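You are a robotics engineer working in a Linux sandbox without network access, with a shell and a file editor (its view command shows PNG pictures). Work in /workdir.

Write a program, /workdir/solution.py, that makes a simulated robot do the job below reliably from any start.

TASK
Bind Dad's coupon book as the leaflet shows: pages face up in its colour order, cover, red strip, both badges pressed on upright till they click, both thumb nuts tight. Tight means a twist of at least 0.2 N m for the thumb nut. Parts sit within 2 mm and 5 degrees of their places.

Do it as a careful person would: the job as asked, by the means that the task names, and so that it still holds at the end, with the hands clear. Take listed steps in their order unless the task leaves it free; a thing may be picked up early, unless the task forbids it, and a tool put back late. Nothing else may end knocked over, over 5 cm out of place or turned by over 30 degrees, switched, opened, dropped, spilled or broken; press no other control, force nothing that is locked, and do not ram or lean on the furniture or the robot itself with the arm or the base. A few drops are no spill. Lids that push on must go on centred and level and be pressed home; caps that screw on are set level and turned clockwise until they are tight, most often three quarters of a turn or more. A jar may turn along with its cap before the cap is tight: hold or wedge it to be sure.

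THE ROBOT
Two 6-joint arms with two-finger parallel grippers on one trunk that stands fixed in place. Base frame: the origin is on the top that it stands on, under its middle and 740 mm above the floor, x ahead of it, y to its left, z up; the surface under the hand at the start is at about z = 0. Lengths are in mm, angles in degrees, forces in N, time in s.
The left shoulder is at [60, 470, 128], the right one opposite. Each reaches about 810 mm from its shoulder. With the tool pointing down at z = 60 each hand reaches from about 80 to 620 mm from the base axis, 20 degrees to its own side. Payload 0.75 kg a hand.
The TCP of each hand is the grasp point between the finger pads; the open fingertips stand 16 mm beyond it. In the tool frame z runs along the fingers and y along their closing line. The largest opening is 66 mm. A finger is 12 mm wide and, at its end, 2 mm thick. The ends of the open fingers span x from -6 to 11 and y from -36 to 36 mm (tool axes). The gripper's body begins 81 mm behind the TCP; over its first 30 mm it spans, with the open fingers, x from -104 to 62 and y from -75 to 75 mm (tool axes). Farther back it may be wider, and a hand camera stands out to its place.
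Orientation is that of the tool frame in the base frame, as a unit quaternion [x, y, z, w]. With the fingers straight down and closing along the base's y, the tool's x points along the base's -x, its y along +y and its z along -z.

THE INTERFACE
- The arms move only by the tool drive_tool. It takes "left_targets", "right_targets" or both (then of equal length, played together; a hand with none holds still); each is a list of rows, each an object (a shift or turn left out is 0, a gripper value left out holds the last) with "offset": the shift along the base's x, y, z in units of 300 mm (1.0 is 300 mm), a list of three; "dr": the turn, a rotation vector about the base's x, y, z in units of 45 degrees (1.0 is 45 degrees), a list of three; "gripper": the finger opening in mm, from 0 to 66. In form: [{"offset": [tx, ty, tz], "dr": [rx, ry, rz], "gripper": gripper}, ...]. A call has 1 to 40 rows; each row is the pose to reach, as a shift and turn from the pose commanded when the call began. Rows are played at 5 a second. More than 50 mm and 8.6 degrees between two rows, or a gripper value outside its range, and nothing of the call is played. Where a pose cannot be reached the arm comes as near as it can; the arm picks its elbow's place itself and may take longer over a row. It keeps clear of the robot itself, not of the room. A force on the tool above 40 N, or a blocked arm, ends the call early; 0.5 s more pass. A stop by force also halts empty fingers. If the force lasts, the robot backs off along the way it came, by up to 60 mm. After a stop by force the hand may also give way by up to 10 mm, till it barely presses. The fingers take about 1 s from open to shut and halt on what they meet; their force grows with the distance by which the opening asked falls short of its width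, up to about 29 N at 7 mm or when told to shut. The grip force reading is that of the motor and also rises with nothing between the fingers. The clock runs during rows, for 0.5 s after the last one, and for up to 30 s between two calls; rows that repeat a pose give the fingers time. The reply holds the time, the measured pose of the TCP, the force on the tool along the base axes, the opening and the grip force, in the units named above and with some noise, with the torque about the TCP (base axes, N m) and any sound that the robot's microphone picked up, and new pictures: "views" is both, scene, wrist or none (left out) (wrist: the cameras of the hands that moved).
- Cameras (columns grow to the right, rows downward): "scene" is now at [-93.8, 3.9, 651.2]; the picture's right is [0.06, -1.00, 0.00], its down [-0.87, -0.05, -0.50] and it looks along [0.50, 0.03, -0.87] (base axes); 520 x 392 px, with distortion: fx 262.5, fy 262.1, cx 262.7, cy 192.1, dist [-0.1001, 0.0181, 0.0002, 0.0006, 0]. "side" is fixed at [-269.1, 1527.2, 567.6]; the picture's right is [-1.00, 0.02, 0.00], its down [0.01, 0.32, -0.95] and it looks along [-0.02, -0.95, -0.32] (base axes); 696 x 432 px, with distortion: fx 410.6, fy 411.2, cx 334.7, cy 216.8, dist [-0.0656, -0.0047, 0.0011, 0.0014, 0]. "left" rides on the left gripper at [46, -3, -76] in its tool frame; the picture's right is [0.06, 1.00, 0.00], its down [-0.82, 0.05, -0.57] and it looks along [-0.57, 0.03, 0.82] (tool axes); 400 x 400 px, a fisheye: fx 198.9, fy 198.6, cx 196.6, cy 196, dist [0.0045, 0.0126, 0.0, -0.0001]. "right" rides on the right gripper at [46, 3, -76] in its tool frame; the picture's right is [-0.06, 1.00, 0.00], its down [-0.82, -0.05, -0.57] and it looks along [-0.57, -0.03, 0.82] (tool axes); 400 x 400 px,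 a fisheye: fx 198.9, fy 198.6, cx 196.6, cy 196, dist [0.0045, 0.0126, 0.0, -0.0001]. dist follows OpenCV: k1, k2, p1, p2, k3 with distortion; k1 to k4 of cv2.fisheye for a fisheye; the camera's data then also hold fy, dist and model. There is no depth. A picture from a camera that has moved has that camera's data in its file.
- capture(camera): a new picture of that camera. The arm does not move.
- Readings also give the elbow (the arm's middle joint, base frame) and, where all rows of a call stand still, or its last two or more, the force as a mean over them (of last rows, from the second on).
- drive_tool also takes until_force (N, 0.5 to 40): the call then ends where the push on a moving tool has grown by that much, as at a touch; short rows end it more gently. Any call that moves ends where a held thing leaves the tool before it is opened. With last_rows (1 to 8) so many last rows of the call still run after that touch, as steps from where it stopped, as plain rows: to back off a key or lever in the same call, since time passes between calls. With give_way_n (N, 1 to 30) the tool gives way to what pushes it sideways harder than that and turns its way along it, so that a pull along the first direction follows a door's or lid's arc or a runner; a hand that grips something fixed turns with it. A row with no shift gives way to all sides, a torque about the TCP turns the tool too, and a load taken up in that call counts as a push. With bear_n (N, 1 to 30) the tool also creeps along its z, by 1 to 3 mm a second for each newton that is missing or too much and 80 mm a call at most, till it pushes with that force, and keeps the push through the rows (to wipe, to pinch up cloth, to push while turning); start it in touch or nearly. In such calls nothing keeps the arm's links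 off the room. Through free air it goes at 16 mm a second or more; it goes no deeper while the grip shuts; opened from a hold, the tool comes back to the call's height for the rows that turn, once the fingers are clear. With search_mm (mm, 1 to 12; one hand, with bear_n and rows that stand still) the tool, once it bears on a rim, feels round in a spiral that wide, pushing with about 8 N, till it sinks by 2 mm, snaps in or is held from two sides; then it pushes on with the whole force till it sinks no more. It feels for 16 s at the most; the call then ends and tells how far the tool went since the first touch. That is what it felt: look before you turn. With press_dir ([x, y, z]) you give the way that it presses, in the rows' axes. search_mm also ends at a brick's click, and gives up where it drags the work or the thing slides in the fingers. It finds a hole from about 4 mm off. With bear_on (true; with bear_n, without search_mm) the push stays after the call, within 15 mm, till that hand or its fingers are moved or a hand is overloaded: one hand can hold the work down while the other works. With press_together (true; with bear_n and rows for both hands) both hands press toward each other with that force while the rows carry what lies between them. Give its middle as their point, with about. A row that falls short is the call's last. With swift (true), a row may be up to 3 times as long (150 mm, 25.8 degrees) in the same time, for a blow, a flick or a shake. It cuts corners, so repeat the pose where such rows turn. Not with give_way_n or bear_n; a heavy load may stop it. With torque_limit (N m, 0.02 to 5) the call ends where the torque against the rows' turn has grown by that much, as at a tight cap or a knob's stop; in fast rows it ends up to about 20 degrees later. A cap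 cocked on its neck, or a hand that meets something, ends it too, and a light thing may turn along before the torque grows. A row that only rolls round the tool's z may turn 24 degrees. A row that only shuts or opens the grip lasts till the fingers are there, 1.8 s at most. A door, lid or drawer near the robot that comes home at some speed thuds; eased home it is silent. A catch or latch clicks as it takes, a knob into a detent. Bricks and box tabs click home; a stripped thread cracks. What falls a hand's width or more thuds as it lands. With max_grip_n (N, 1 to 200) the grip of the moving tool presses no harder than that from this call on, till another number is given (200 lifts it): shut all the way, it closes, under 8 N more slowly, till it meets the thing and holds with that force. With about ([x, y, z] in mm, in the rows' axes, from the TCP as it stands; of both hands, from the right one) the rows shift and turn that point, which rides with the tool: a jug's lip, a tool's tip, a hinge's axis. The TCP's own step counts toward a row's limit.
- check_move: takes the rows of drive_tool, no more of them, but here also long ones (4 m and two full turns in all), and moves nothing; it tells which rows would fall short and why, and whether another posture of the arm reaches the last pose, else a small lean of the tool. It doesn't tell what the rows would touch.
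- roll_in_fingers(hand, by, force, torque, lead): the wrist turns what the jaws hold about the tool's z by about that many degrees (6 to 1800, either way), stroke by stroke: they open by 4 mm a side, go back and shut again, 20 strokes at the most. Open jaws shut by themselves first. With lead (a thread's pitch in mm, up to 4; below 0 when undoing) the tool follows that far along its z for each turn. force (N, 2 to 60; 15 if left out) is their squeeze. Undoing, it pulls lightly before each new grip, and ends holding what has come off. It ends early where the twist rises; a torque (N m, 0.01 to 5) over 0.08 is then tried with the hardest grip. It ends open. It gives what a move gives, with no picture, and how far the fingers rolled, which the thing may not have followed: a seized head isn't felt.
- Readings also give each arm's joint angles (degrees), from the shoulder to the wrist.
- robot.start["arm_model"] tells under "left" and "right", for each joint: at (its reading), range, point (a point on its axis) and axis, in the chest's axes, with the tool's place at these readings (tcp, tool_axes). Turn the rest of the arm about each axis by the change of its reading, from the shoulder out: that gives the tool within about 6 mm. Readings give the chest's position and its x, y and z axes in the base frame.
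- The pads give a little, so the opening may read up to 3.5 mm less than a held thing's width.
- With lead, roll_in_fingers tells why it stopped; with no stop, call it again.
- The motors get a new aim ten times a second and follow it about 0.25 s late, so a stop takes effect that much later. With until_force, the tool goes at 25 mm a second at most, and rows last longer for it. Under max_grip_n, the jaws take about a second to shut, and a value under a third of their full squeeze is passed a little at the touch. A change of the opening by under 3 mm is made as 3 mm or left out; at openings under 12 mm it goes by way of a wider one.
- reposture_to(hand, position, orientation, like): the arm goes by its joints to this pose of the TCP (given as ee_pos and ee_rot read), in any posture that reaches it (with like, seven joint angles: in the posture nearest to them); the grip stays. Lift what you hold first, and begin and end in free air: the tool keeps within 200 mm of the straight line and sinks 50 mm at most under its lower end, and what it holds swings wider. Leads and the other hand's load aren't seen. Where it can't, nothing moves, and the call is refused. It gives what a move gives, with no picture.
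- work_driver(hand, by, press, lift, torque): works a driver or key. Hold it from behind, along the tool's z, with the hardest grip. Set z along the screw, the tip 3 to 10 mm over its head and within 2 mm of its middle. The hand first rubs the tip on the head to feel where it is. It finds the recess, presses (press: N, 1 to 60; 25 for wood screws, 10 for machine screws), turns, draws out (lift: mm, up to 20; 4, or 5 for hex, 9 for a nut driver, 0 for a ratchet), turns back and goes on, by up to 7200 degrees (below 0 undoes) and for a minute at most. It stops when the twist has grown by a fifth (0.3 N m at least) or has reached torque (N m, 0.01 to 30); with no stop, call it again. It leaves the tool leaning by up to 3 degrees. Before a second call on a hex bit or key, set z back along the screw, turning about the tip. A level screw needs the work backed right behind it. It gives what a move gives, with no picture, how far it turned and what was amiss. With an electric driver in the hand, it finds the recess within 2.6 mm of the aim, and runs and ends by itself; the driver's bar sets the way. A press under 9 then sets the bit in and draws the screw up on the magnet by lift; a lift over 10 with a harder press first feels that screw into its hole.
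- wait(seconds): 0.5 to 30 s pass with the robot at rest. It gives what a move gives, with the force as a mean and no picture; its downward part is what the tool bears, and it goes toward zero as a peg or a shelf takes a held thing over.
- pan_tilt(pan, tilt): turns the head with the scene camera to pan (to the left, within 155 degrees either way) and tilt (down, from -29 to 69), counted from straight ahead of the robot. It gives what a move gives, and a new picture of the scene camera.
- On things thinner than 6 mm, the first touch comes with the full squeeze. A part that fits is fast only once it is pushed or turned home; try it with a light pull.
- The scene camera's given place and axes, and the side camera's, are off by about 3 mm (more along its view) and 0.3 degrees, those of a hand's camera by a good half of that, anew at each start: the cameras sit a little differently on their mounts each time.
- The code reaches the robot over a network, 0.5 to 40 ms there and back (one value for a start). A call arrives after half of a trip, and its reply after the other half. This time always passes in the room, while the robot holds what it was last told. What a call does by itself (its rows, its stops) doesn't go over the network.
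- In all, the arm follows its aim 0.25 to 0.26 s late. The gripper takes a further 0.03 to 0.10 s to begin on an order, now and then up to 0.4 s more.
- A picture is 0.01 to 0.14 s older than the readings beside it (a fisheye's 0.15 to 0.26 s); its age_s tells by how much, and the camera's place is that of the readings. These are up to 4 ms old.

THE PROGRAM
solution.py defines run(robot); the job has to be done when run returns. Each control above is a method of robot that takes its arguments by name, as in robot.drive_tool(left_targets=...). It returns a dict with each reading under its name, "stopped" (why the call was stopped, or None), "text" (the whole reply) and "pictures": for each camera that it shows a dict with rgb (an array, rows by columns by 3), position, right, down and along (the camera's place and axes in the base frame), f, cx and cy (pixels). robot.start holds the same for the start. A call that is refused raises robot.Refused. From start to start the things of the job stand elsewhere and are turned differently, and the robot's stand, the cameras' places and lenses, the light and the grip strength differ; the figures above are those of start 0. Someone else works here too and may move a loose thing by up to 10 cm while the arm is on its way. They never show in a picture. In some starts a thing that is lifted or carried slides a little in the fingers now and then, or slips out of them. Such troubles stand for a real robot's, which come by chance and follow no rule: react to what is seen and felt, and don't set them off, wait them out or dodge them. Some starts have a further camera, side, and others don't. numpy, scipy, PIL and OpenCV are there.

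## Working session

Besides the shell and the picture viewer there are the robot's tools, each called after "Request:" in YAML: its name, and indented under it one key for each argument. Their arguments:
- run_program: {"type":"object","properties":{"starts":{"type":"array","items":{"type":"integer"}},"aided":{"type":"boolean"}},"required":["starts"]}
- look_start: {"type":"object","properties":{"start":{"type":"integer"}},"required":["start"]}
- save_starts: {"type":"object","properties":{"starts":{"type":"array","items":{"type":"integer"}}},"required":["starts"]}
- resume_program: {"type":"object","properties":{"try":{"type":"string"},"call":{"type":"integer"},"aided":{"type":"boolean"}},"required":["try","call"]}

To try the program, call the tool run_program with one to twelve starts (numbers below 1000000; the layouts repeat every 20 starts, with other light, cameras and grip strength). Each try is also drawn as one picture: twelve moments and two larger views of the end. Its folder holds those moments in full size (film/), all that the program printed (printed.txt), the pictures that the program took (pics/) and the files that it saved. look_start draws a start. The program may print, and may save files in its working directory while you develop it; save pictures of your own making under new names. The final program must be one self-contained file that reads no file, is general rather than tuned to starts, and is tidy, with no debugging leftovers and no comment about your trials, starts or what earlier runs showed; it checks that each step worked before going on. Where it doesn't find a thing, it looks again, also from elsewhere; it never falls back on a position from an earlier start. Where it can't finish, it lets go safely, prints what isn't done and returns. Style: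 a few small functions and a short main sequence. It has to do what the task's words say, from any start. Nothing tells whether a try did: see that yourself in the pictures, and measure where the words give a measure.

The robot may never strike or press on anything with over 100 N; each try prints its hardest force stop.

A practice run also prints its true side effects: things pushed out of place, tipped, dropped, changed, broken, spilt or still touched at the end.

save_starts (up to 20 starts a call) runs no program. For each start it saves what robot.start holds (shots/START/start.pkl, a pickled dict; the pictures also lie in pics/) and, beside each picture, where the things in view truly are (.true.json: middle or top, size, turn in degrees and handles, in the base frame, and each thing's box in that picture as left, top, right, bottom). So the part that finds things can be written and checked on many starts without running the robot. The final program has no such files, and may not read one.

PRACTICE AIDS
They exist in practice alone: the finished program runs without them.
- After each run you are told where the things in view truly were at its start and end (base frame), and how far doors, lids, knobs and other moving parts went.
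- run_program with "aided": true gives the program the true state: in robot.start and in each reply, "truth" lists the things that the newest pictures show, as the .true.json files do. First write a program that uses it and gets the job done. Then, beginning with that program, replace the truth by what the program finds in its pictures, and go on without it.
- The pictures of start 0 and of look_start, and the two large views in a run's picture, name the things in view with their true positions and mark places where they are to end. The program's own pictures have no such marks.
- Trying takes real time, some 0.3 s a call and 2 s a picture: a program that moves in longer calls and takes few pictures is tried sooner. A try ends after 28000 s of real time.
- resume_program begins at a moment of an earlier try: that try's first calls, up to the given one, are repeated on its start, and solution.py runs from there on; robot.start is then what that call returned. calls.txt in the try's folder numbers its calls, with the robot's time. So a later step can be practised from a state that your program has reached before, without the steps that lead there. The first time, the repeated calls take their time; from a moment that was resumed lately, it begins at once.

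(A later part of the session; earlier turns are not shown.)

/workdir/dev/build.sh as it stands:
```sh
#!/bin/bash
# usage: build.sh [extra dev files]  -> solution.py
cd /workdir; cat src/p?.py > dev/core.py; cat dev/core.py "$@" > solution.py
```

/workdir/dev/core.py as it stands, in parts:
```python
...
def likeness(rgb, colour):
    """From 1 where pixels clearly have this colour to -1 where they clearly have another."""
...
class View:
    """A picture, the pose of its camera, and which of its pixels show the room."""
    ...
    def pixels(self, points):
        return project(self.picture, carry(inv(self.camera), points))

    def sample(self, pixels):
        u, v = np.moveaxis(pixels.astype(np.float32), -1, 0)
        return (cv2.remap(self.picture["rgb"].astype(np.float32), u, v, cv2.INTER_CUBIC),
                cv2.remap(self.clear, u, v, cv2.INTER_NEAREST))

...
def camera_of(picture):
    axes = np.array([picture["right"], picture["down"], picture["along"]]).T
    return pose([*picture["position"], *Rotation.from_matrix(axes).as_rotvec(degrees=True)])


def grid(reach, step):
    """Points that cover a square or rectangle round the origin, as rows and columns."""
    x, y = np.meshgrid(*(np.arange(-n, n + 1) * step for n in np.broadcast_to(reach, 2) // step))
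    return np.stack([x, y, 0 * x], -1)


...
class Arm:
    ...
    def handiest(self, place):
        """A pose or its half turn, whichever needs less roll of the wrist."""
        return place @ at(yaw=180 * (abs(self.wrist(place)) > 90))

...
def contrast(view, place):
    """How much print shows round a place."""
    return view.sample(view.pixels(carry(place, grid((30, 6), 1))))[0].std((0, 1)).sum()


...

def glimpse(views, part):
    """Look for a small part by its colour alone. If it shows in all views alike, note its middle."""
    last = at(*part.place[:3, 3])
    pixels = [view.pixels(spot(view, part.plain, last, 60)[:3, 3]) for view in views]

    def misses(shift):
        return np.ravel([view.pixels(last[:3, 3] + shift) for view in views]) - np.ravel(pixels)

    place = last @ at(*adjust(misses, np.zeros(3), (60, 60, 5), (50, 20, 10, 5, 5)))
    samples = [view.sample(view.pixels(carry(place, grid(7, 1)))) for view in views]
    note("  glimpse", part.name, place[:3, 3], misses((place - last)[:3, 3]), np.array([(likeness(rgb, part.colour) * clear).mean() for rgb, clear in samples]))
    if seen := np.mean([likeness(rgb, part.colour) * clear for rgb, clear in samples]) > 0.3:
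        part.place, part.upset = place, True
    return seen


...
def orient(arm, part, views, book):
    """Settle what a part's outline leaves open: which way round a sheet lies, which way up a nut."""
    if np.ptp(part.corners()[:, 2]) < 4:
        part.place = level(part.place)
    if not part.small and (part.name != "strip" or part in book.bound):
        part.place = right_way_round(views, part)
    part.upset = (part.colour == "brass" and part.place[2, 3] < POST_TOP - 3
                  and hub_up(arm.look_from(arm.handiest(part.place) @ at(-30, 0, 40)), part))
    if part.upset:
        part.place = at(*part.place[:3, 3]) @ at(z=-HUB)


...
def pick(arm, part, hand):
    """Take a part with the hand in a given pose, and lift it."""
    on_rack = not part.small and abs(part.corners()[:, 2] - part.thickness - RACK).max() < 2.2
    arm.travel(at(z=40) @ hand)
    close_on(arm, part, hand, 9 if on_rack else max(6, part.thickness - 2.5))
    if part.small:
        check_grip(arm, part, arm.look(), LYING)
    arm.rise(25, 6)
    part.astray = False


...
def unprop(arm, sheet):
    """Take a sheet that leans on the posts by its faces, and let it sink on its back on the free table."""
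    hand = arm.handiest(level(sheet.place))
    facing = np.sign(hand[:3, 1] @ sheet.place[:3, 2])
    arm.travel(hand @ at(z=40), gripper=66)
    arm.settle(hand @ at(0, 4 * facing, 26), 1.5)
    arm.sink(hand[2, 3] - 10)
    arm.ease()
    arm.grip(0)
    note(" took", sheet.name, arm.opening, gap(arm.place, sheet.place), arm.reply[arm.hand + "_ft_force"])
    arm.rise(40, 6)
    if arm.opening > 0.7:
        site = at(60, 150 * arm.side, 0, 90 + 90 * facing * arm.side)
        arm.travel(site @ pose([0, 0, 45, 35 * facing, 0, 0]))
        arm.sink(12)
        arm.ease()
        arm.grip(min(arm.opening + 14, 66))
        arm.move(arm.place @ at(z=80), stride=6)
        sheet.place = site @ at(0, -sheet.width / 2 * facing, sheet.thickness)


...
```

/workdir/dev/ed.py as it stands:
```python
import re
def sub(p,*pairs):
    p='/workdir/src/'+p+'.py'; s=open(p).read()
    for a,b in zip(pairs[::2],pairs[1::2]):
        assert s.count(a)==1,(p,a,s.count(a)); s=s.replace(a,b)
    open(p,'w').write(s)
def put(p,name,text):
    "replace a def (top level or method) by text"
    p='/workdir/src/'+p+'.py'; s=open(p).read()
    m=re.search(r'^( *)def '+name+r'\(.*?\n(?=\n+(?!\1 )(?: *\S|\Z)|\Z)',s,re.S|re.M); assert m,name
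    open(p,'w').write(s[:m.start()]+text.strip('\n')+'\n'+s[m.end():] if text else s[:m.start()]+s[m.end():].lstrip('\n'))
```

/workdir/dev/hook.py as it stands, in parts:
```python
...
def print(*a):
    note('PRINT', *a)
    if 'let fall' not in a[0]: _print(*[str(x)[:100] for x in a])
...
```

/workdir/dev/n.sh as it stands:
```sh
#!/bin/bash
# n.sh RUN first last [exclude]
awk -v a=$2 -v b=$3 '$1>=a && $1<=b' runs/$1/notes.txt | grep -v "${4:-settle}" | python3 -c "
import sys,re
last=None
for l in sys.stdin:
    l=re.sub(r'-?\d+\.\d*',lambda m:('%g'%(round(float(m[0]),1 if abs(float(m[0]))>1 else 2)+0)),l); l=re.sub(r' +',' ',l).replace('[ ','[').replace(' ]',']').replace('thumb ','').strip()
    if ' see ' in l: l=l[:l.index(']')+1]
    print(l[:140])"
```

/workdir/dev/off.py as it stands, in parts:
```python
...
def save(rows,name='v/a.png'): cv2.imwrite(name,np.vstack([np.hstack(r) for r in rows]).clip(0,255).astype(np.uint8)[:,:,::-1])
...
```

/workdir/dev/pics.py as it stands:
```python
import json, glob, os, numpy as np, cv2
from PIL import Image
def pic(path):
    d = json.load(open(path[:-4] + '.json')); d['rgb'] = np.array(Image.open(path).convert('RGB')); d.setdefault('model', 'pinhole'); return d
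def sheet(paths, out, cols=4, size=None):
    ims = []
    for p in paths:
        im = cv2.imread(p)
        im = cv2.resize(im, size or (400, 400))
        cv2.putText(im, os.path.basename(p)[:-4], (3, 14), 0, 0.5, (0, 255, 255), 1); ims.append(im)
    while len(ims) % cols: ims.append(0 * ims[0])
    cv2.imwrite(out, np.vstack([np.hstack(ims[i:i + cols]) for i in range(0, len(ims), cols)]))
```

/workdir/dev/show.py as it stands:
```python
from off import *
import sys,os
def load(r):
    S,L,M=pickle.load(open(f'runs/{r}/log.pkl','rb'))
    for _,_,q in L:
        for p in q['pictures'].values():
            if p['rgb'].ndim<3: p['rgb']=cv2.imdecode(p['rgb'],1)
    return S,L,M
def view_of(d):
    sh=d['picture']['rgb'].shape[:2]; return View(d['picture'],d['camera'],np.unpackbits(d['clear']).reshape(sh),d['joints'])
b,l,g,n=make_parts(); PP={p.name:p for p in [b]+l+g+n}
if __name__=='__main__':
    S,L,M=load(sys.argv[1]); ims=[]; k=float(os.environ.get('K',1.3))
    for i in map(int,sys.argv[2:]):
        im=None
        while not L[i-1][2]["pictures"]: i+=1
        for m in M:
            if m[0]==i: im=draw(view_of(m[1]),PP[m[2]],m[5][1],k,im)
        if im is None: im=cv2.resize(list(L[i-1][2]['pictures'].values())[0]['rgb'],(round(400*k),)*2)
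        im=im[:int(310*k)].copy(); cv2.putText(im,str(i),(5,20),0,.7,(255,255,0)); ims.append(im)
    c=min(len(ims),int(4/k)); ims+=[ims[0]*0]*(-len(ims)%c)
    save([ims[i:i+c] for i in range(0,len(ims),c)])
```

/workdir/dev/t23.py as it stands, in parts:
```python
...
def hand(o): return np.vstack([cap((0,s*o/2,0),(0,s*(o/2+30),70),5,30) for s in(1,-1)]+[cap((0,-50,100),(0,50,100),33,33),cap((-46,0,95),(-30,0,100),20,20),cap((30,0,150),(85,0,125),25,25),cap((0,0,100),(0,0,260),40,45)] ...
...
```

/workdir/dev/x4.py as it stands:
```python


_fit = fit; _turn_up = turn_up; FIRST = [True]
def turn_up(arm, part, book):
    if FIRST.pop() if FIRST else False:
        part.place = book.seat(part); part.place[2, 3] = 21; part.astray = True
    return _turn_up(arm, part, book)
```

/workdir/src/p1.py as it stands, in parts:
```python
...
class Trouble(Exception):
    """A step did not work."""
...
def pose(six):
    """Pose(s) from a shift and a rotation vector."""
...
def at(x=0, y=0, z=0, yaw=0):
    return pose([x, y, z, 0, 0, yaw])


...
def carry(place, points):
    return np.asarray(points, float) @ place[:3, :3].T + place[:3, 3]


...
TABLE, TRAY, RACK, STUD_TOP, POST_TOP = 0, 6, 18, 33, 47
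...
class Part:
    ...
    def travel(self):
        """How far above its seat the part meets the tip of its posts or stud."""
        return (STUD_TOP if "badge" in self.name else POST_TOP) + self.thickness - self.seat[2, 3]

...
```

```bash
cd /workdir; PYTHONPATH=$PYTHONPATH:dev python3 - <<'EOF'
from ed import *
sub('p5','''        site = at(60, 150 * arm.side, 0, 90 + 90 * facing * arm.side)
        arm.travel(site @ pose([0, 0, 45, 35 * facing, 0, 0]))
''','''        sheet.place = arm.handiest(at(50, 200 * arm.side, sheet.thickness, 90))
        arm.travel(sheet.place @ pose([0, facing * sheet.width / 2, 45, 35 * facing, 0, 0]))
''','''        sheet.place = site @ at(0, -sheet.width / 2 * facing, sheet.thickness)
''','')
sub('p4','''def glimpse(''','''def blank(views, sheet):
    """Whether a sheet shows no print, as on its back."""
    low, high = sorted(sum(contrast(view, sheet.place @ at(0, y)) for view in views) for y in (-17, 17))
    return high < min(1.5 * low, 100)


def glimpse(''','''    if not part.small and (part.name != "strip" or part in book.bound):
''','''    if part.astray and part.broad and part.name != "back board" and blank(views, part):
        raise Trouble(f"the {part.name} lies face down")
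    if part.broad or part in book.sheets:
''')
EOF
UPTO=5 python3 dev/resume.py 039_start102 4 dev/x4.py;  A=$(grep "===== star" runs/039_start108/notes.txt | head -1 | cut -d' ' -f1); dev/n.sh 039_start108 $A $((A+160)) "facing\| see \|settle\|sink\|measured\|SEARCH\|TEXT\|ease\|=====\|bear" | cut -c1-100 | sed '/CHECKPOINT 10/q' | tail -32
```

```text
resume at call 198
513 held star badge 0.89 [-0.16 -0.86 5.2 0.22 -0.02 -0.51]
513 PROBE star badge -1.5 [-1.3 -0.63 -1.5 -0.25 -0.19 0.71]
516 held star badge 0.89 [-0.19 -0.95 5.2 0.23 -0.02 -0.85]
516 base 0.93 [-0.01 0.68 -0.04 0 0 0.22]
521 held star badge 0.92 [-0.09 -0.84 5.4 0.24 -0.02 -0.41]
521 PROBE star badge -1.2 [1 -1.3 -1.2 -0.51 -0.17 0.16]
524 held star badge 0.84 [-0.1 -0.76 5.2 0.25 -0.01 -0.64]
524 base 0.99 [0.13 0.62 0.04 0.03 0 0.23]
530 held star badge 0.95 [-0.22 -0.37 5.8 0.26 -0.02 0.92]
530 PROBE star badge -2.2 [0.58 -1.2 -2.2 -0.52 -0.36 1.4]
533 held star badge 0.89 [-0.28 -0.45 5.8 0.27 -0.01 1.2]
533 base 0.99 [0.31 0.7 0 0 -0.01 0.13]
542 held star badge 1 [-0.17 -0.1 6.4 0.27 -0.02 2.2]
542 PROBE star badge -2.5 [1.1 -2 -2.5 -0.53 -0.25 1.1]
545 held star badge 0.97 [-0.2 -0.15 6.4 0.27 -0.01 2]
545 base 0.97 [0.27 0.61 0.03 -0.01 0 0.14]
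553 held star badge 1 [-0.3 -0.02 6.6 0.27 0 2.3]
553 PROBE star badge -2.5 [0.78 -0.32 -2.5 -0.2 -0.28 0.03]
556 held star badge 0.94 [-0.32 -0.1 6.5 0.27 0.01 2.2]
556 base 1 [0.3 0.57 -0.01 0.01 0 -0.01]
566 held star badge 1 [-0.38 -0.03 6.7 0.27 0.01 2.5]
566 PROBE star badge -2 [0.77 -1.1 -2 -0.19 -0.13 0.28]
569 held star badge 0.94 [-0.39 -0.11 6.7 0.27 0.02 2.5]
569 base 0.96 [0.19 0.57 -0.02 0.01 0 0.11]
582 held star badge 1 [-0.48 -0.08 6.8 0.28 0.02 3]
582 PROBE star badge -5.5 [0.2 -1.2 -5.5 -0.34 -0.3 0.24]
588 PRESSED False
592 TRUTH star badge False [292.4 19.5 38.9] [[[289, 16, 35], 0, -176]]
592 SEATED? star badge [-1.6 1.1 0.26 0 0 5.5]
596 TRUTH star badge False [292.4 19.3 39.2] [[[289, 16, 35], 0, -176]]
600 SEATED? star badge [0.44 -0.19 1.2 0 0 4.6]
600 SEATED? star badge [0.44 -0.19 1.2 0 0 4.6]
```

Request:
resume_program:
  try: "039_start102"
  call: 223

```text
start 102: the program ran to its end; ended at 605 s after 57 calls; force stops 0; side effects: none; picture: runs/042_start102/film.png
truly, at the start (base frame, mm): book back board middle [274.0, -1.0, 23.0], turned 42.0 degrees; coupon page middle [355.0, 364.0, 20.0], turned -90.0 degrees; coupon page middle [391.0, 225.0, 20.0], turned 0.0 degrees; coupon page middle [437.0, -329.0, 20.0], turned -89.0 degrees; coupon page middle [265.0, 364.0, 20.0], turned -90.0 degrees; coupon page middle [257.0, -331.0, 20.0], turned -89.0 degrees; coupon page middle [445.0, 364.0, 20.0], turned -90.0 degrees; book front board middle [347.0, -324.0, 22.0], turned -89.0 degrees; spine strip middle [346.0, -217.0, 21.0], turned 1.0 degrees; star badge middle [255.0, 225.0, 11.0], turned -90.0 degrees; thumb nut middle [166.0, -279.0, 7.0], turned -105.0 degrees; heart badge middle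 [445.0, -165.0, 11.0], turned -89.0 degrees; thumb nut middle [340.0, -166.0, 13.0], turned -89.0 degrees; page tray middle [355.0, 320.0, 9.0], turned -90.0 degrees; cover tray middle [347.0, -279.0, 9.0], turned -89.0 degrees; coupon book leaflet middle [622.0, 1.0, 133.0], turned -91.0 degrees
truly, at the end (base frame, mm): book back board middle [232.0, -20.0, 23.0], turned 179.0 degrees; coupon page middle [232.0, -21.0, 10.0], turned 179.0 degrees; coupon page middle [233.0, -19.0, 13.0], turned 179.0 degrees; coupon page middle [233.0, -19.0, 16.0], turned 179.0 degrees; coupon page middle [233.0, -21.0, 19.0], turned 179.0 degrees; coupon page middle [257.0, -331.0, 20.0], turned -89.0 degrees; coupon page middle [445.0, 364.0, 20.0], turned -90.0 degrees; book front board middle [347.0, -324.0, 22.0], turned -89.0 degrees; spine strip middle [346.0, -217.0, 21.0], turned 1.0 degrees; star badge middle [255.0, 225.0, 11.0], turned -90.0 degrees; thumb nut middle [166.0, -279.0, 7.0], turned -105.0 degrees; heart badge middle [445.0, -165.0, 11.0], turned -89.0 degrees; thumb nut middle [340.0, -166.0, 13.0], turned -89.0 degrees; cover tray middle [347.0, -279.0, 9.0], turned -89.0 degrees; coupon book leaflet middle [622.0, 1.0, 133.0], turned -91.0 degrees; page tray middle [355.0, 320.0, 9.0], turned -90.0 degrees
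truly, parts that move: blue gift mailer front wall turns from 90 (shut) to 0 (open) degrees: 0 at the start, 0 to 0 on the way, 0 at the end
green page: stopped in row 3 (left hand): the held thing left the tool
```

```bash
cd /workdir; dev/n.sh 042_start102 0 90 "facing\| see \|settle\|SEATED\|sink\|ease" | cut -c1-100 | uniq | head -24
```

```text
0 CHECKPOINT 4
0 ===== green page left 498
4 measured green page 0.93 [228.2 3.6 38.2] 178.9 [-0.28 36.5]
11 took green page 21.4 [1.3 6.7 -2.3 0.31 61.3 169] [-3.4, 10.1, 14.2]
12 STOPPED stopped in row 3 (left hand): the held thing left the tool; the commanded pose is now the
12 PRINT green page: stopped in row 3 (left hand): the held thing left the tool
12 ===== green page left 520.3
16 measured green page 0.95 [230.6 -15.3 37] 179.7 [0.31 32.7]
23 took green page 0 [-0.46 5.7 -13.9 0.54 54.3 171.1] [2.2, -5.8, 2.3]
28 measured green page 0.93 [233.4 1.8 20.2] 178.1 [-1.1 1]
29 covers 0.94
38 gripped green page 57 [-1.9 1.3 4.1 -0.57 1.8 -179.2]
41 held green page 0.95 [-1.4 0.05 3.2 -1.1 2.5 -179.6]
48 held green page 0.95 [-1.4 0.02 3.3 -0.98 2.5 -179.7]
48 PROBE green page -5.8 [0.24 0.41 -6 -0.03 -0.18 -0.03]
56 measured green page 0.91 [238.6 -16.4 20.8] 179.7 [0.64 0.22]
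57 covers -1
57 LIFT green page 0.01 [0.73 -1.6 0.01 0 0 0.09]
```

```bash
cd /workdir; PYTHONPATH=$PYTHONPATH:dev python3 - <<'EOF'
from ed import *
sub('p5','''    part.astray = False
''','''    if part.astray and part.small and hand[2, 3] > TRAY + part.thickness + 8:
        raise Trouble(f"the {part.name} may have come aslant into the fingers")
    part.astray = False
''')
EOF
dev/build.sh dev/x2.py dev/hook.py; python3 -c "import solution"
```

```text
(no output)
```

Request:
run_program:
  starts: [105,107,111,112,113,115]
  aided: true

```text
start 105: the program ran to its end; ended at 1480 s after 713 calls; force stops 0; side effects: none; picture: runs/043_start105/film.png
truly, at the start (base frame, mm): book back board middle [269.0, -111.0, 23.0], turned 163.0 degrees; coupon page middle [350.0, 271.0, 20.0], turned -87.0 degrees; coupon page middle [392.0, 134.0, 20.0], turned 3.0 degrees; coupon page middle [448.0, -431.0, 20.0], turned -90.0 degrees; coupon page middle [260.0, 267.0, 20.0], turned -87.0 degrees; coupon page middle [268.0, -432.0, 20.0], turned -90.0 degrees; coupon page middle [440.0, 275.0, 20.0], turned -87.0 degrees; book front board middle [358.0, -426.0, 22.0], turned -90.0 degrees; spine strip middle [357.0, -319.0, 21.0], turned 0.0 degrees; star badge middle [256.0, 128.0, 11.0], turned -87.0 degrees; thumb nut middle [242.0, -272.0, 13.0], turned -115.0 degrees; heart badge middle [457.0, -267.0, 11.0], turned -90.0 degrees; thumb nut middle [352.0, -268.0, 13.0], turned -90.0 degrees; cover tray middle [357.0, -381.0, 9.0], turned -90.0 degrees; page tray middle [352.0, 227.0, 9.0], turned -87.0 degrees; napkin middle [642.0, -424.0, 22.0], its own corners [[614.0, -323.0, 1.0], [655.0, -447.0, 1.0], [661.0, -528.0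, 1.0], [585.0, -359.0, 1.0]], 24% lying open
truly, at the end (base frame, mm): book back board middle [223.0, -27.0, 23.0], turned -179.0 degrees; coupon page middle [224.0, -27.0, 9.0], turned -179.0 degrees; coupon page middle [223.0, -27.0, 12.0], turned -179.0 degrees; coupon page middle [223.0, -27.0, 15.0], turned -179.0 degrees; coupon page middle [223.0, -27.0, 18.0], turned -179.0 degrees; coupon page middle [222.0, -27.0, 21.0], turned -179.0 degrees; coupon page middle [223.0, -27.0, 24.0], turned -180.0 degrees; book front board middle [229.0, -27.0, 29.0], turned -180.0 degrees; spine strip middle [230.0, -47.0, 31.0], turned -179.0 degrees; star badge middle [283.0, -15.0, 33.0], turned -180.0 degrees; thumb nut middle [274.0, -46.0, 46.0], turned -129.0 degrees; heart badge middle [175.0, -15.0, 33.0], turned -178.0 degrees; thumb nut middle [184.0, -47.0, 46.0], turned -114.0 degrees; cover tray middle [357.0, -381.0, 9.0], turned -90.0 degrees; page tray middle [352.0, 227.0, 9.0], turned -87.0 degrees; napkin middle [642.0, -424.0, 22.0], its own corners [[614.0, -323.0, 1.0], [655.0, -447.0, 1.0], [661.0, -528.0, 1.0], [585.0, -359.0, 1.0]], 24% lying open
truly, parts that move: blue gift mailer left front ear turns from 90 (shut) to 0 (open) degrees: -0 at the start, -0 to -0 on the way, -0 at the end
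heart badge: the heart badge may have come aslant into the fingers
The book is bound.

start 107: the program ran to its end; ended at 2026 s after 859 calls; force stops 0; side effects: none; picture: runs/043_start107/film.png
truly, at the start (base frame, mm): book back board middle [305.0, -110.0, 23.0], turned 139.0 degrees; coupon page middle [341.0, 257.0, 20.0], turned -100.0 degrees; coupon page middle [352.0, 114.0, 20.0], turned -10.0 degrees; coupon page middle [440.0, -434.0, 20.0], turned -91.0 degrees; coupon page middle [253.0, 273.0, 20.0], turned -100.0 degrees; coupon page middle [260.0, -432.0, 20.0], turned -91.0 degrees; coupon page middle [430.0, 241.0, 20.0], turned -100.0 degrees; book front board middle [350.0, -427.0, 22.0], turned -91.0 degrees; spine strip middle [352.0, -320.0, 21.0], turned -1.0 degrees; star badge middle [218.0, 138.0, 11.0], turned -100.0 degrees; thumb nut middle [292.0, -281.0, 13.0], turned -173.0 degrees; heart badge middle [452.0, -271.0, 11.0], turned -91.0 degrees; thumb nut middle [347.0, -269.0, 13.0], turned -91.0 degrees; page tray middle [333.0, 214.0, 9.0], turned -100.0 degrees; coupon book leaflet middle [619.0, -105.0, 133.0], turned -89.0 degrees; cover tray middle [351.0, -382.0, 9.0], turned -91.0 degrees
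truly, at the end (base frame, mm): book back board middle [233.0, -41.0, 23.0], turned -180.0 degrees; coupon page middle [234.0, -40.0, 10.0], turned -180.0 degrees; coupon page middle [234.0, -41.0, 13.0], turned -180.0 degrees; coupon page middle [234.0, -41.0, 16.0], turned -180.0 degrees; coupon page middle [234.0, -41.0, 19.0], turned 180.0 degrees; coupon page middle [234.0, -41.0, 22.0], turned -180.0 degrees; coupon page middle [430.0, 241.0, 20.0], turned -100.0 degrees; book front board middle [350.0, -427.0, 22.0], turned -91.0 degrees; spine strip middle [352.0, -320.0, 21.0], turned -1.0 degrees; star badge middle [218.0, 138.0, 11.0], turned -100.0 degrees; thumb nut middle [292.0, -281.0, 13.0], turned -173.0 degrees; heart badge middle [452.0, -271.0, 11.0], turned -91.0 degrees; thumb nut middle [347.0, -269.0, 13.0], turned -91.0 degrees; cover tray middle [351.0, -382.0, 9.0], turned -91.0 degrees; page tray middle [333.0, 214.0, 9.0], turned -100.0 degrees; napkin middle [642.0, -423.0, 22.0], its own corners [[614.0, -323.0, 1.0], [655.0, -447.0, 1.0], [661.0, -528.0, 1.0], [585.0, -359.0, 1.0]], 24% lying open
white page: the white page is not to be seen
white page: the white page is not to be seen
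white page: the white page is not to be seen
white page: the white page is not to be seen
white page: the white page is not to be seen
white page: the white page is not to be seen
white page: the white page is not to be seen
white page: the white page is not to be seen
white page: the white page is not to be seen
Not done: white page, cover, strip, star badge, heart badge, first thumb nut, second thumb nut (the

start 111: the program ran to its end; ended at 1868 s after 878 calls; force stops 0; side effects: none; picture: runs/043_start111/film.png
truly, at the start (base frame, mm): book back board middle [297.0, -17.0, 23.0], turned -172.0 degrees; coupon page middle [340.0, 357.0, 20.0], turned -87.0 degrees; coupon page middle [384.0, 220.0, 20.0], turned 3.0 degrees; coupon page middle [445.0, -331.0, 20.0], turned -90.0 degrees; coupon page middle [250.0, 352.0, 20.0], turned -87.0 degrees; coupon page middle [265.0, -331.0, 20.0], turned -90.0 degrees; coupon page middle [430.0, 362.0, 20.0], turned -87.0 degrees; book front board middle [355.0, -325.0, 22.0], turned -90.0 degrees; spine strip middle [355.0, -218.0, 21.0], turned 0.0 degrees; star badge middle [248.0, 213.0, 11.0], turned -87.0 degrees; thumb nut middle [292.0, -167.0, 13.0], turned 168.0 degrees; heart badge middle [455.0, -167.0, 11.0], turned -90.0 degrees; thumb nut middle [350.0, -167.0, 13.0], turned -90.0 degrees; page tray middle [343.0, 313.0, 9.0], turned -87.0 degrees; cover tray middle [355.0, -280.0, 9.0], turned -90.0 degrees; coupon book leaflet middle [621.0, 4.0, 133.0], turned -89.0 degrees
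truly, at the end (base frame, mm): book back board middle [233.0, 1.0, 23.0], turned -177.0 degrees; coupon page middle [233.0, 1.0, 9.0], turned -176.0 degrees; coupon page middle [233.0, 1.0, 12.0], turned -177.0 degrees; coupon page middle [233.0, 1.0, 15.0], turned -176.0 degrees; coupon page middle [233.0, 1.0, 18.0], turned -177.0 degrees; coupon page middle [233.0, 0.0, 21.0], turned -177.0 degrees; coupon page middle [233.0, 1.0, 24.0], turned -177.0 degrees; book front board middle [239.0, 1.0, 29.0], turned -177.0 degrees; spine strip middle [241.0, -19.0, 31.0], turned -177.0 degrees; star badge middle [293.0, 16.0, 33.0], turned -176.0 degrees; thumb nut middle [195.0, -21.0, 46.0], turned 161.0 degrees; heart badge middle [185.0, 10.0, 33.0], turned -178.0 degrees; thumb nut middle [285.0, -16.0, 46.0], turned -65.0 degrees; page tray middle [343.0, 313.0, 9.0], turned -87.0 degrees; cover tray middle [355.0, -280.0, 9.0], turned -90.0 degrees; red t-shirt middle [629.0, 410.0, 35.0], its own corners (two of the hem, then the upper outer ends) [[548.0, 415.0, 2.0], [624.0, 433.0, 1.0], [645.0, 312.0, 1.0], [568.0, 483.0, 3.0]], the middle of its top edge [721.0, 357.0, 2.0], 17% lying open
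truly, parts that move: blue gift mailer left front ear turns from 90 (shut) to 0 (open) degrees: -0 at the start, -0 to -0 on the way, -0 at the end
heart badge: the heart badge may have come aslant into the fingers
first thumb nut: the first thumb nut has moved
first thumb nut: the fingers missed the first thumb nut
The book is bound.

start 112: the program ran to its end; ended at 1261 s after 583 calls; force stops 0; side effects: none; picture: runs/043_start112/film.png
truly, at the start (base frame, mm): book back board middle [282.0, 6.0, 23.0], turned 163.0 degrees; coupon page middle [340.0, 351.0, 20.0], turned -91.0 degrees; coupon page middle [375.0, 212.0, 20.0], turned -1.0 degrees; coupon page middle [445.0, -331.0, 20.0], turned -90.0 degrees; coupon page middle [250.0, 352.0, 20.0], turned -91.0 degrees; coupon page middle [265.0, -331.0, 20.0], turned -90.0 degrees; coupon page middle [430.0, 350.0, 20.0], turned -91.0 degrees; book front board middle [355.0, -325.0, 22.0], turned -90.0 degrees; spine strip middle [355.0, -218.0, 21.0], turned 0.0 degrees; star badge middle [239.0, 213.0, 11.0], turned -91.0 degrees; thumb nut middle [294.0, -164.0, 13.0], turned 28.0 degrees; heart badge middle [455.0, -167.0, 11.0], turned -90.0 degrees; thumb nut middle [350.0, -167.0, 13.0], turned -90.0 degrees; cover tray middle [355.0, -280.0, 9.0], turned -90.0 degrees; page tray middle [340.0, 307.0, 9.0], turned -91.0 degrees; coupon book leaflet middle [618.0, 28.0, 133.0], turned -90.0 degrees
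truly, at the end (base frame, mm): book back board middle [220.0, -83.0, 23.0], turned -177.0 degrees; coupon page middle [221.0, -82.0, 10.0], turned -177.0 degrees; coupon page middle [220.0, -82.0, 13.0], turned -177.0 degrees; coupon page middle [219.0, -83.0, 16.0], turned -176.0 degrees; coupon page middle [220.0, -83.0, 19.0], turned -176.0 degrees; coupon page middle [220.0, -83.0, 22.0], turned -177.0 degrees; coupon page middle [430.0, 353.0, 20.0], turned -88.0 degrees; book front board middle [355.0, -325.0, 22.0], turned -90.0 degrees; spine strip middle [355.0, -218.0, 21.0], turned 0.0 degrees; star badge middle [239.0, 213.0, 11.0], turned -91.0 degrees; thumb nut middle [294.0, -164.0, 13.0], turned 28.0 degrees; heart badge middle [455.0, -167.0, 11.0], turned -90.0 degrees; thumb nut middle [350.0, -167.0, 13.0], turned -90.0 degrees; page tray middle [340.0, 307.0, 9.0], turned -91.0 degrees; cover tray middle [355.0, -280.0, 9.0], turned -90.0 degrees; red t-shirt middle [629.0, 410.0, 35.0], its own corners (two of the hem, then the upper outer ends) [[548.0, 415.0, 2.0], [624.0, 433.0, 1.0], [645.0, 312.0, 1.0], [568.0, 483.0, 3.0]], the middle of its top edge [721.0, 357.0, 2.0], 17% lying open
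white page: [ 239. -116.   70.] is out of the left arm's reach
white page: [ 239. -116.   70.] is out of the left arm's reach
white page: [ 239. -116.   70.] is out of the left arm's reach
white page: [ 239. -117.   70.] is out of the left arm's reach
white page: [ 239. -117.   70.] is out of the left arm's reach
white page: [ 239. -117.   70.] is out of the left arm's reach
white page: [ 239. -116.   70.] is out of the left arm's reach
white page: [ 239. -116.   70.] is out of the left arm's reach
white page: [ 239. -117.   70.] is out of the left arm's reach
Not done: white page, cover, strip, star badge, heart badge, first thumb nut, second thumb nut (the

start 113: the program ran to its end; ended at 2546 s after 1195 calls; force stops 0; side effects: none; picture: runs/043_start113/film.png
truly, at the start (base frame, mm): book back board middle [322.0, -12.0, 23.0], turned -81.0 degrees; coupon page middle [341.0, 343.0, 20.0], turned -92.0 degrees; coupon page middle [372.0, 203.0, 20.0], turned -2.0 degrees; coupon page middle [437.0, -327.0, 20.0], turned -91.0 degrees; coupon page middle [251.0, 346.0, 20.0], turned -92.0 degrees; coupon page middle [257.0, -325.0, 20.0], turned -91.0 degrees; coupon page middle [431.0, 340.0, 20.0], turned -92.0 degrees; book front board middle [347.0, -320.0, 22.0], turned -91.0 degrees; spine strip middle [348.0, -213.0, 21.0], turned -1.0 degrees; star badge middle [236.0, 207.0, 11.0], turned -92.0 degrees; thumb nut middle [259.0, -161.0, 13.0], turned -91.0 degrees; heart badge middle [449.0, -163.0, 11.0], turned -91.0 degrees; thumb nut middle [344.0, -162.0, 13.0], turned -91.0 degrees; cover tray middle [347.0, -275.0, 9.0], turned -91.0 degrees; page tray middle [339.0, 299.0, 9.0], turned -92.0 degrees; coupon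 book leaflet middle [618.0, 34.0, 133.0], turned -90.0 degrees
truly, at the end (base frame, mm): book back board middle [228.0, -14.0, 23.0], turned 179.0 degrees; coupon page middle [228.0, -14.0, 9.0], turned 180.0 degrees; coupon page middle [228.0, -14.0, 12.0], turned 180.0 degrees; coupon page middle [228.0, -14.0, 15.0], turned 180.0 degrees; coupon page middle [228.0, -14.0, 18.0], turned 180.0 degrees; coupon page middle [229.0, -15.0, 21.0], turned 179.0 degrees; coupon page middle [229.0, -14.0, 24.0], turned 179.0 degrees; book front board middle [235.0, -15.0, 29.0], turned 180.0 degrees; spine strip middle [234.0, -34.0, 31.0], turned 0.0 degrees; star badge middle [289.0, -3.0, 33.0], turned -179.0 degrees; thumb nut middle [279.0, -35.0, 46.0], turned 67.0 degrees; heart badge middle [181.0, -2.0, 33.0], turned -178.0 degrees; thumb nut middle [189.0, -34.0, 46.0], turned -114.0 degrees; page tray middle [339.0, 300.0, 9.0], turned -92.0 degrees; cover tray middle [349.0, -273.0, 9.0], turned -91.0 degrees; red t-shirt middle [629.0, 410.0, 35.0], its own corners (two of the hem, then the upper outer ends) [[548.0, 415.0, 2.0], [624.0, 433.0, 1.0], [645.0, 312.0, 1.0], [568.0, 483.0, 3.0]], the middle of its top edge [721.0, 357.0, 2.0], 17% lying open
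truly, parts that move: blue gift mailer front wall turns from 90 (shut) to 0 (open) degrees: 0 at the start, 0 to 0 on the way, 0 at the end; blue gift mailer right front ear turns from 90 (shut) to 0 (open) degrees: -0 at the start, -0 to -0 on the way, -0 at the end
cover: the cover does not lie flat
strip: the strip does not lie flat
heart badge: the heart badge may have come aslant into the fingers
The book is bound.

start 115: the program ran to its end; ended at 1628 s after 780 calls; force stops 0; side effects: none; picture: runs/043_start115/film.png
truly, at the start (base frame, mm): book back board middle [289.0, -46.0, 23.0], turned -78.0 degrees; coupon page middle [345.0, 269.0, 20.0], turned -88.0 degrees; coupon page middle [385.0, 131.0, 20.0], turned 2.0 degrees; coupon page middle [445.0, -431.0, 20.0], turned -90.0 degrees; coupon page middle [255.0, 267.0, 20.0], turned -88.0 degrees; coupon page middle [265.0, -431.0, 20.0], turned -90.0 degrees; coupon page middle [435.0, 272.0, 20.0], turned -88.0 degrees; book front board middle [355.0, -425.0, 22.0], turned -90.0 degrees; spine strip middle [355.0, -318.0, 21.0], turned 0.0 degrees; star badge middle [249.0, 128.0, 11.0], turned -88.0 degrees; thumb nut middle [165.0, -350.0, 7.0], turned -157.0 degrees; heart badge middle [455.0, -267.0, 11.0], turned -90.0 degrees; thumb nut middle [350.0, -267.0, 13.0], turned -90.0 degrees; page tray middle [347.0, 225.0, 9.0], turned -88.0 degrees; cover tray middle [355.0, -380.0, 9.0], turned -90.0 degrees; coupon book leaflet middle [615.0, -80.0, 133.0], turned -90.0 degrees
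truly, at the end (base frame, mm): book back board middle [244.0, -22.0, 23.0], turned 177.0 degrees; coupon page middle [245.0, -22.0, 9.0], turned 177.0 degrees; coupon page middle [244.0, -23.0, 12.0], turned 177.0 degrees; coupon page middle [244.0, -22.0, 15.0], turned 177.0 degrees; coupon page middle [244.0, -22.0, 18.0], turned 177.0 degrees; coupon page middle [244.0, -23.0, 21.0], turned 177.0 degrees; coupon page middle [243.0, -22.0, 24.0], turned 177.0 degrees; book front board middle [249.0, -23.0, 29.0], turned 177.0 degrees; spine strip middle [248.0, -43.0, 31.0], turned 177.0 degrees; star badge middle [304.0, -14.0, 33.0], turned 178.0 degrees; thumb nut middle [294.0, -45.0, 46.0], turned -24.0 degrees; heart badge middle [196.0, -8.0, 33.0], turned 178.0 degrees; thumb nut middle [204.0, -40.0, 46.0], turned -108.0 degrees; cover tray middle [355.0, -380.0, 9.0], turned -90.0 degrees; page tray middle [347.0, 225.0, 9.0], turned -88.0 degrees; napkin middle [642.0, -423.0, 22.0], its own corners [[614.0, -323.0, 1.0], [655.0, -447.0, 1.0], [661.0, -528.0, 1.0], [585.0, -359.0, 1.0]], 24% lying open
The book is bound.
```

```bash
cd /workdir; ls runs/043_start107; grep "scene white" runs/043_start107/notes.txt; A=$(grep "===== white" runs/043_start107/notes.txt | head -1 | cut -d' ' -f1); dev/n.sh 043_start107 $A $((A+64)) "facing\|settle\|sink" | cut -c1-100 | grep -v "see white page -" | head -30
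```

```text
calls.txt
check.pkl
film
film.png
log.pkl
notes.txt
pics
printed.txt
solution.py
3 scene white page [ 416. -270.   21.    0.    0.   18.]
19 scene white page [ 418. -272.   21.    0.    0.   15.]
310 covers -1
310 LIFT blue page 0.01 [0.19 -0.18 0.01 0 0 0.17]
310 CHECKPOINT 6
310 ===== white page right 671.4
320 SEARCH white page [342 -412 9 0 0 -72]
330 SEARCH white page [282 338 9 0 0 -12]
341 SEARCH white page [360 -132 9 0 0 -66]
343 see white page 0.1 0.2 [390 -43.8 117.3 -3.9 -6.3 -108.8]
351 SEARCH white page [360 -136 9 0 0 -66]
361 SEARCH white page [360 -138 9 0 0 -63]
371 SEARCH white page [360 -138 9 0 0 -63]
371 PRINT white page: the white page is not to be seen
371 ===== white page right 812.6
```

```bash
cd /workdir; PYTHONPATH=$PYTHONPATH:dev python3 - <<'EOF'
from show import *
np.set_printoptions(precision=2, suppress=True, linewidth=200)
S,L,M=load('043_start107')
p=L[18][2]['pictures']['scene']; v=View(p,camera_of(p),np.ones(p['rgb'].shape[:2],np.uint8))
def tone(rgb):
    log=np.log(rgb+10.); return np.array([log[0]-log[1],log[2]-log[1],log.mean()])
for n,x in (('white',(430,241,21)),('cover',(350,-427,21)),('mat',(130,60,0)),('tray',(250,170,6)),('table',(60,-250,0)),('blue',(260,-432,21))):
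    rgb,_=v.sample(v.pixels(carry(at(*x),grid(15,2)))); m=np.median(rgb.reshape(-1,3),0); print(n,m,tone(m))
l=likeness(p['rgb'].astype(float),'white')
save([[cv2.resize(p['rgb'],None,fx=1.5,fy=1.5),cv2.resize(np.dstack([(l*127+128).astype(np.uint8)]*3),None,fx=1.5,fy=1.5)]])
EOF
cat dev/ov2.py; ls shots | tr '\n' ' '
```

```text
white [154.32 170.49 207.6 ] [-0.09  0.19  5.23]
cover [25.87 32.23 47.24] [-0.16  0.3   3.79]
mat [58.54 84.92 91.6 ] [-0.33  0.07  4.47]
tray [141.37 138.52 134.41] [ 0.02 -0.03  5.  ]
table [59.43 83.43 89.23] [-0.3   0.06  4.46]
blue [ 53.9  109.2  188.14] [-0.62  0.51  4.74]
from pics import *
import pickle, sys, solution as S
from solution import *
np.set_printoptions(precision=2, suppress=True, linewidth=200)
H = pickle.load(open('dev/heads.pkl', 'rb'))
def truth(s):
    T = json.load(open(f'shots/{s % 20}/pics/000_scene.true.json'))['things']
    names = ['book back board', 'coupon page', 'book front board', 'spine strip', 'star badge', 'heart badge', 'thumb nut']
    for cam in 'left', 'right', 'side':
        f = f'shots/{s % 20}/pics/000_{cam}.true.json'
        if os.path.exists(f): T += [t for t in json.load(open(f))['things'] if not any(t['centre'] == u['centre'] for u in T)]
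    return [(t['name'], np.array(t['centre'][:2])) for t in T if t['name'] in names]
def scoremap(view, part, near, reach, ring):
    step, half = (1, 18) if part.small else (2, 90)
    points, inner = grid(np.add(reach, half), step), slice(half // step, -half // step)
    rgb, clear = view.sample(view.pixels(carry(near, points)))
    colour = (likeness(rgb, part.colour) * clear).astype(np.float32)
    if part.small: shade = (np.log(rgb[10:-10, 10:-10].clip(0) + 10) @ part.tint).astype(np.float32)
    best = -9
    for yaw in np.arange(-part.symmetry / 2, part.symmetry / 2, 24 if part.small else 4):
        inside = stencil(part.outline, yaw, half, step)
        outside = cv2.dilate(inside, np.ones((ring, ring))) - inside
        one = outside * (grid(half, step) @ at(yaw=yaw)[:3, 1] > 0)
        scores = np.min([cv2.matchTemplate(colour, inside / inside.sum() - side / side.sum(), cv2.TM_CCORR) / 2 for side in (one, outside - one)], 0)
        if part.small:
            mark = stencil(part.mark, yaw, half - 10, step)
            shape = cv2.matchTemplate(shade, mark, cv2.TM_CCOEFF_NORMED)
            strength = cv2.matchTemplate(shade, mark, cv2.TM_CCOEFF) / mark.sum()
            scores = (scores + np.minimum(shape, 6 * strength) * clear[inner, inner]) / 2
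        best = np.maximum(best, scores)
    return best, carry(near, points[inner, inner])[..., :2]
rng = np.random.default_rng(0)
res = {}
for s, p in H.items():
    v = View(p, camera_of(p), np.ones(p['rgb'].shape[:2], np.uint8))
    b, l, ba, n = make_parts(); parts = [b, *l, *ba, *n]
    overview(v, parts)
    T = truth(s)
    if s == 80: l[5].place = at(429, 420, 21, -88)
    assert all(min(norm(q.place[:2, 3] - t) for _, t in T) < 30 for q in parts), s
    p = dict(p, rgb=(p['rgb'] * np.exp(rng.normal(0, 0.025, 3) + rng.normal(0, 0.08))).clip(0, 255)); v.picture = p
    for ring in 13,:
        v.clear[:] = 1
        for q in parts:
            sc, xy = scoremap(v, q, at(*TABLE_MIDDLE, q.rest + q.thickness), TABLE_REACH, ring)
            same = [o for o in parts if o is q or (o.colour == q.colour and q.colour in ('black', 'brass'))]
            near = np.any([norm(xy - o.place[:2, 3], axis=-1) < (15 if q.small else 90) for o in same], 0)
            res.setdefault((q.name, ring), []).append((sc[near].max(), sc[~near].max()))
            v.hide(q.corners(8))
for (n, ring), r in sorted(res.items()):
    r = np.array(r); print(n, ring, 'true min %.2f false max %.2f margin min %.2f' % (r[:, 0].min(), r[:, 1].max(), (r[:, 0] - r[:, 1]).min()))
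0 1 10 11 12 13 14 15 16 17 18 19 2 3 4 5 6 7 8 9 
```

View /workdir/v/a.png

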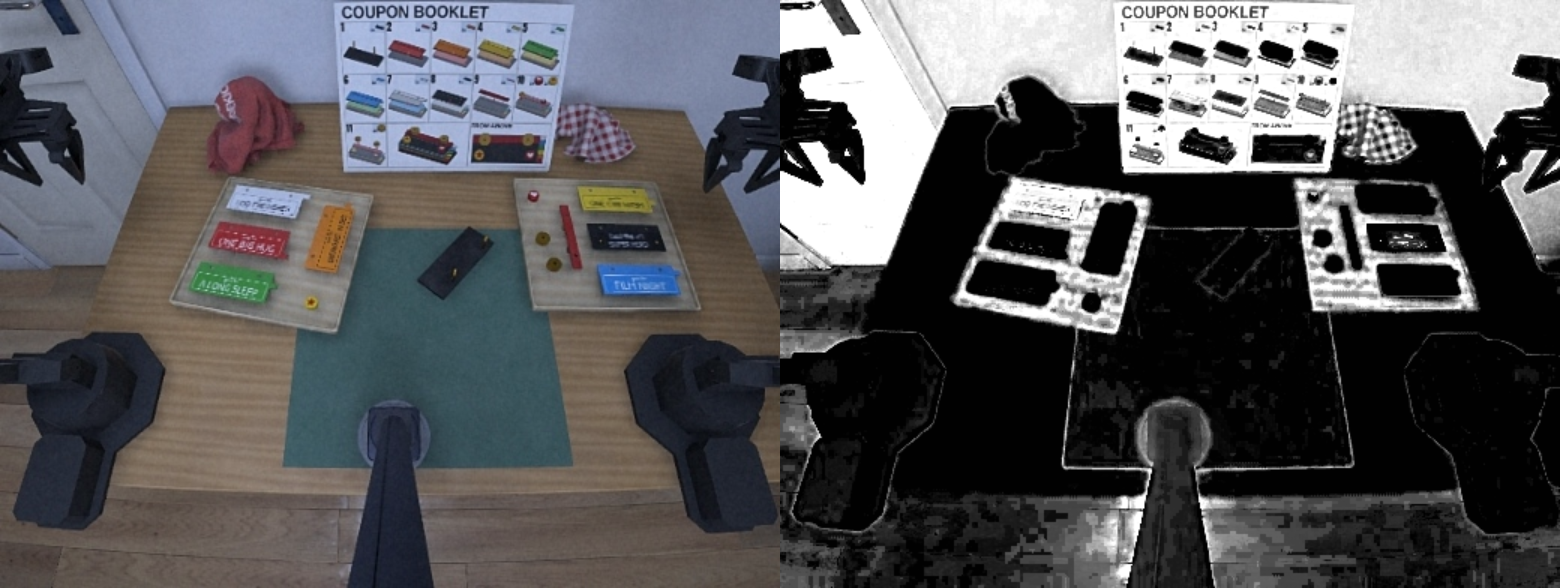

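Request:
save_starts:
  starts: [1000,1001,1002,1003,1004,1005,1006,1007,1008,1009,1010,1011,1012,1013,1014,1015,1016,1017,1018,1019]

```text
shots/1000: start.pkl, pics/000_scene.true.json, pics/000_right.true.json, pics/000_left.true.json, pics/000_side.true.json
shots/1001: start.pkl, pics/000_scene.true.json, pics/000_right.true.json, pics/000_left.true.json, pics/000_side.true.json
shots/1002: start.pkl, pics/000_scene.true.json, pics/000_right.true.json, pics/000_left.true.json, pics/000_side.true.json
shots/1003: start.pkl, pics/000_scene.true.json, pics/000_right.true.json, pics/000_left.true.json, pics/000_side.true.json
shots/1004: start.pkl, pics/000_scene.true.json, pics/000_right.true.json, pics/000_left.true.json, pics/000_side.true.json
shots/1005: start.pkl, pics/000_scene.true.json, pics/000_right.true.json, pics/000_left.true.json, pics/000_side.true.json
shots/1006: start.pkl, pics/000_scene.true.json, pics/000_right.true.json, pics/000_left.true.json, pics/000_side.true.json
shots/1007: start.pkl, pics/000_scene.true.json, pics/000_right.true.json, pics/000_left.true.json, pics/000_side.true.json
shots/1008: start.pkl, pics/000_scene.true.json, pics/000_right.true.json, pics/000_left.true.json, pics/000_side.true.json
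shots/1009: start.pkl, pics/000_scene.true.json, pics/000_right.true.json, pics/000_left.true.json, pics/000_side.true.json
shots/1010: start.pkl, pics/000_scene.true.json, pics/000_right.true.json, pics/000_left.true.json, pics/000_side.true.json
shots/1011: start.pkl, pics/000_scene.true.json, pics/000_right.true.json, pics/000_left.true.json, pics/000_side.true.json
shots/1012: start.pkl, pics/000_scene.true.json, pics/000_right.true.json, pics/000_left.true.json, pics/000_side.true.json
shots/1013: start.pkl, pics/000_scene.true.json, pics/000_right.true.json, pics/000_left.true.json, pics/000_side.true.json
shots/1014: start.pkl, pics/000_scene.true.json, pics/000_right.true.json, pics/000_left.true.json, pics/000_side.true.json
shots/1015: start.pkl, pics/000_scene.true.json, pics/000_right.true.json, pics/000_left.true.json, pics/000_side.true.json
shots/1016: start.pkl, pics/000_scene.true.json, pics/000_right.true.json, pics/000_left.true.json, pics/000_side.true.json
shots/1017: start.pkl, pics/000_scene.true.json, pics/000_right.true.json, pics/000_left.true.json, pics/000_side.true.json
shots/1018: start.pkl, pics/000_scene.true.json, pics/000_right.true.json, pics/000_left.true.json, pics/000_side.true.json
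shots/1019: start.pkl, pics/000_scene.true.json, pics/000_right.true.json, pics/000_left.true.json, pics/000_side.true.json
```

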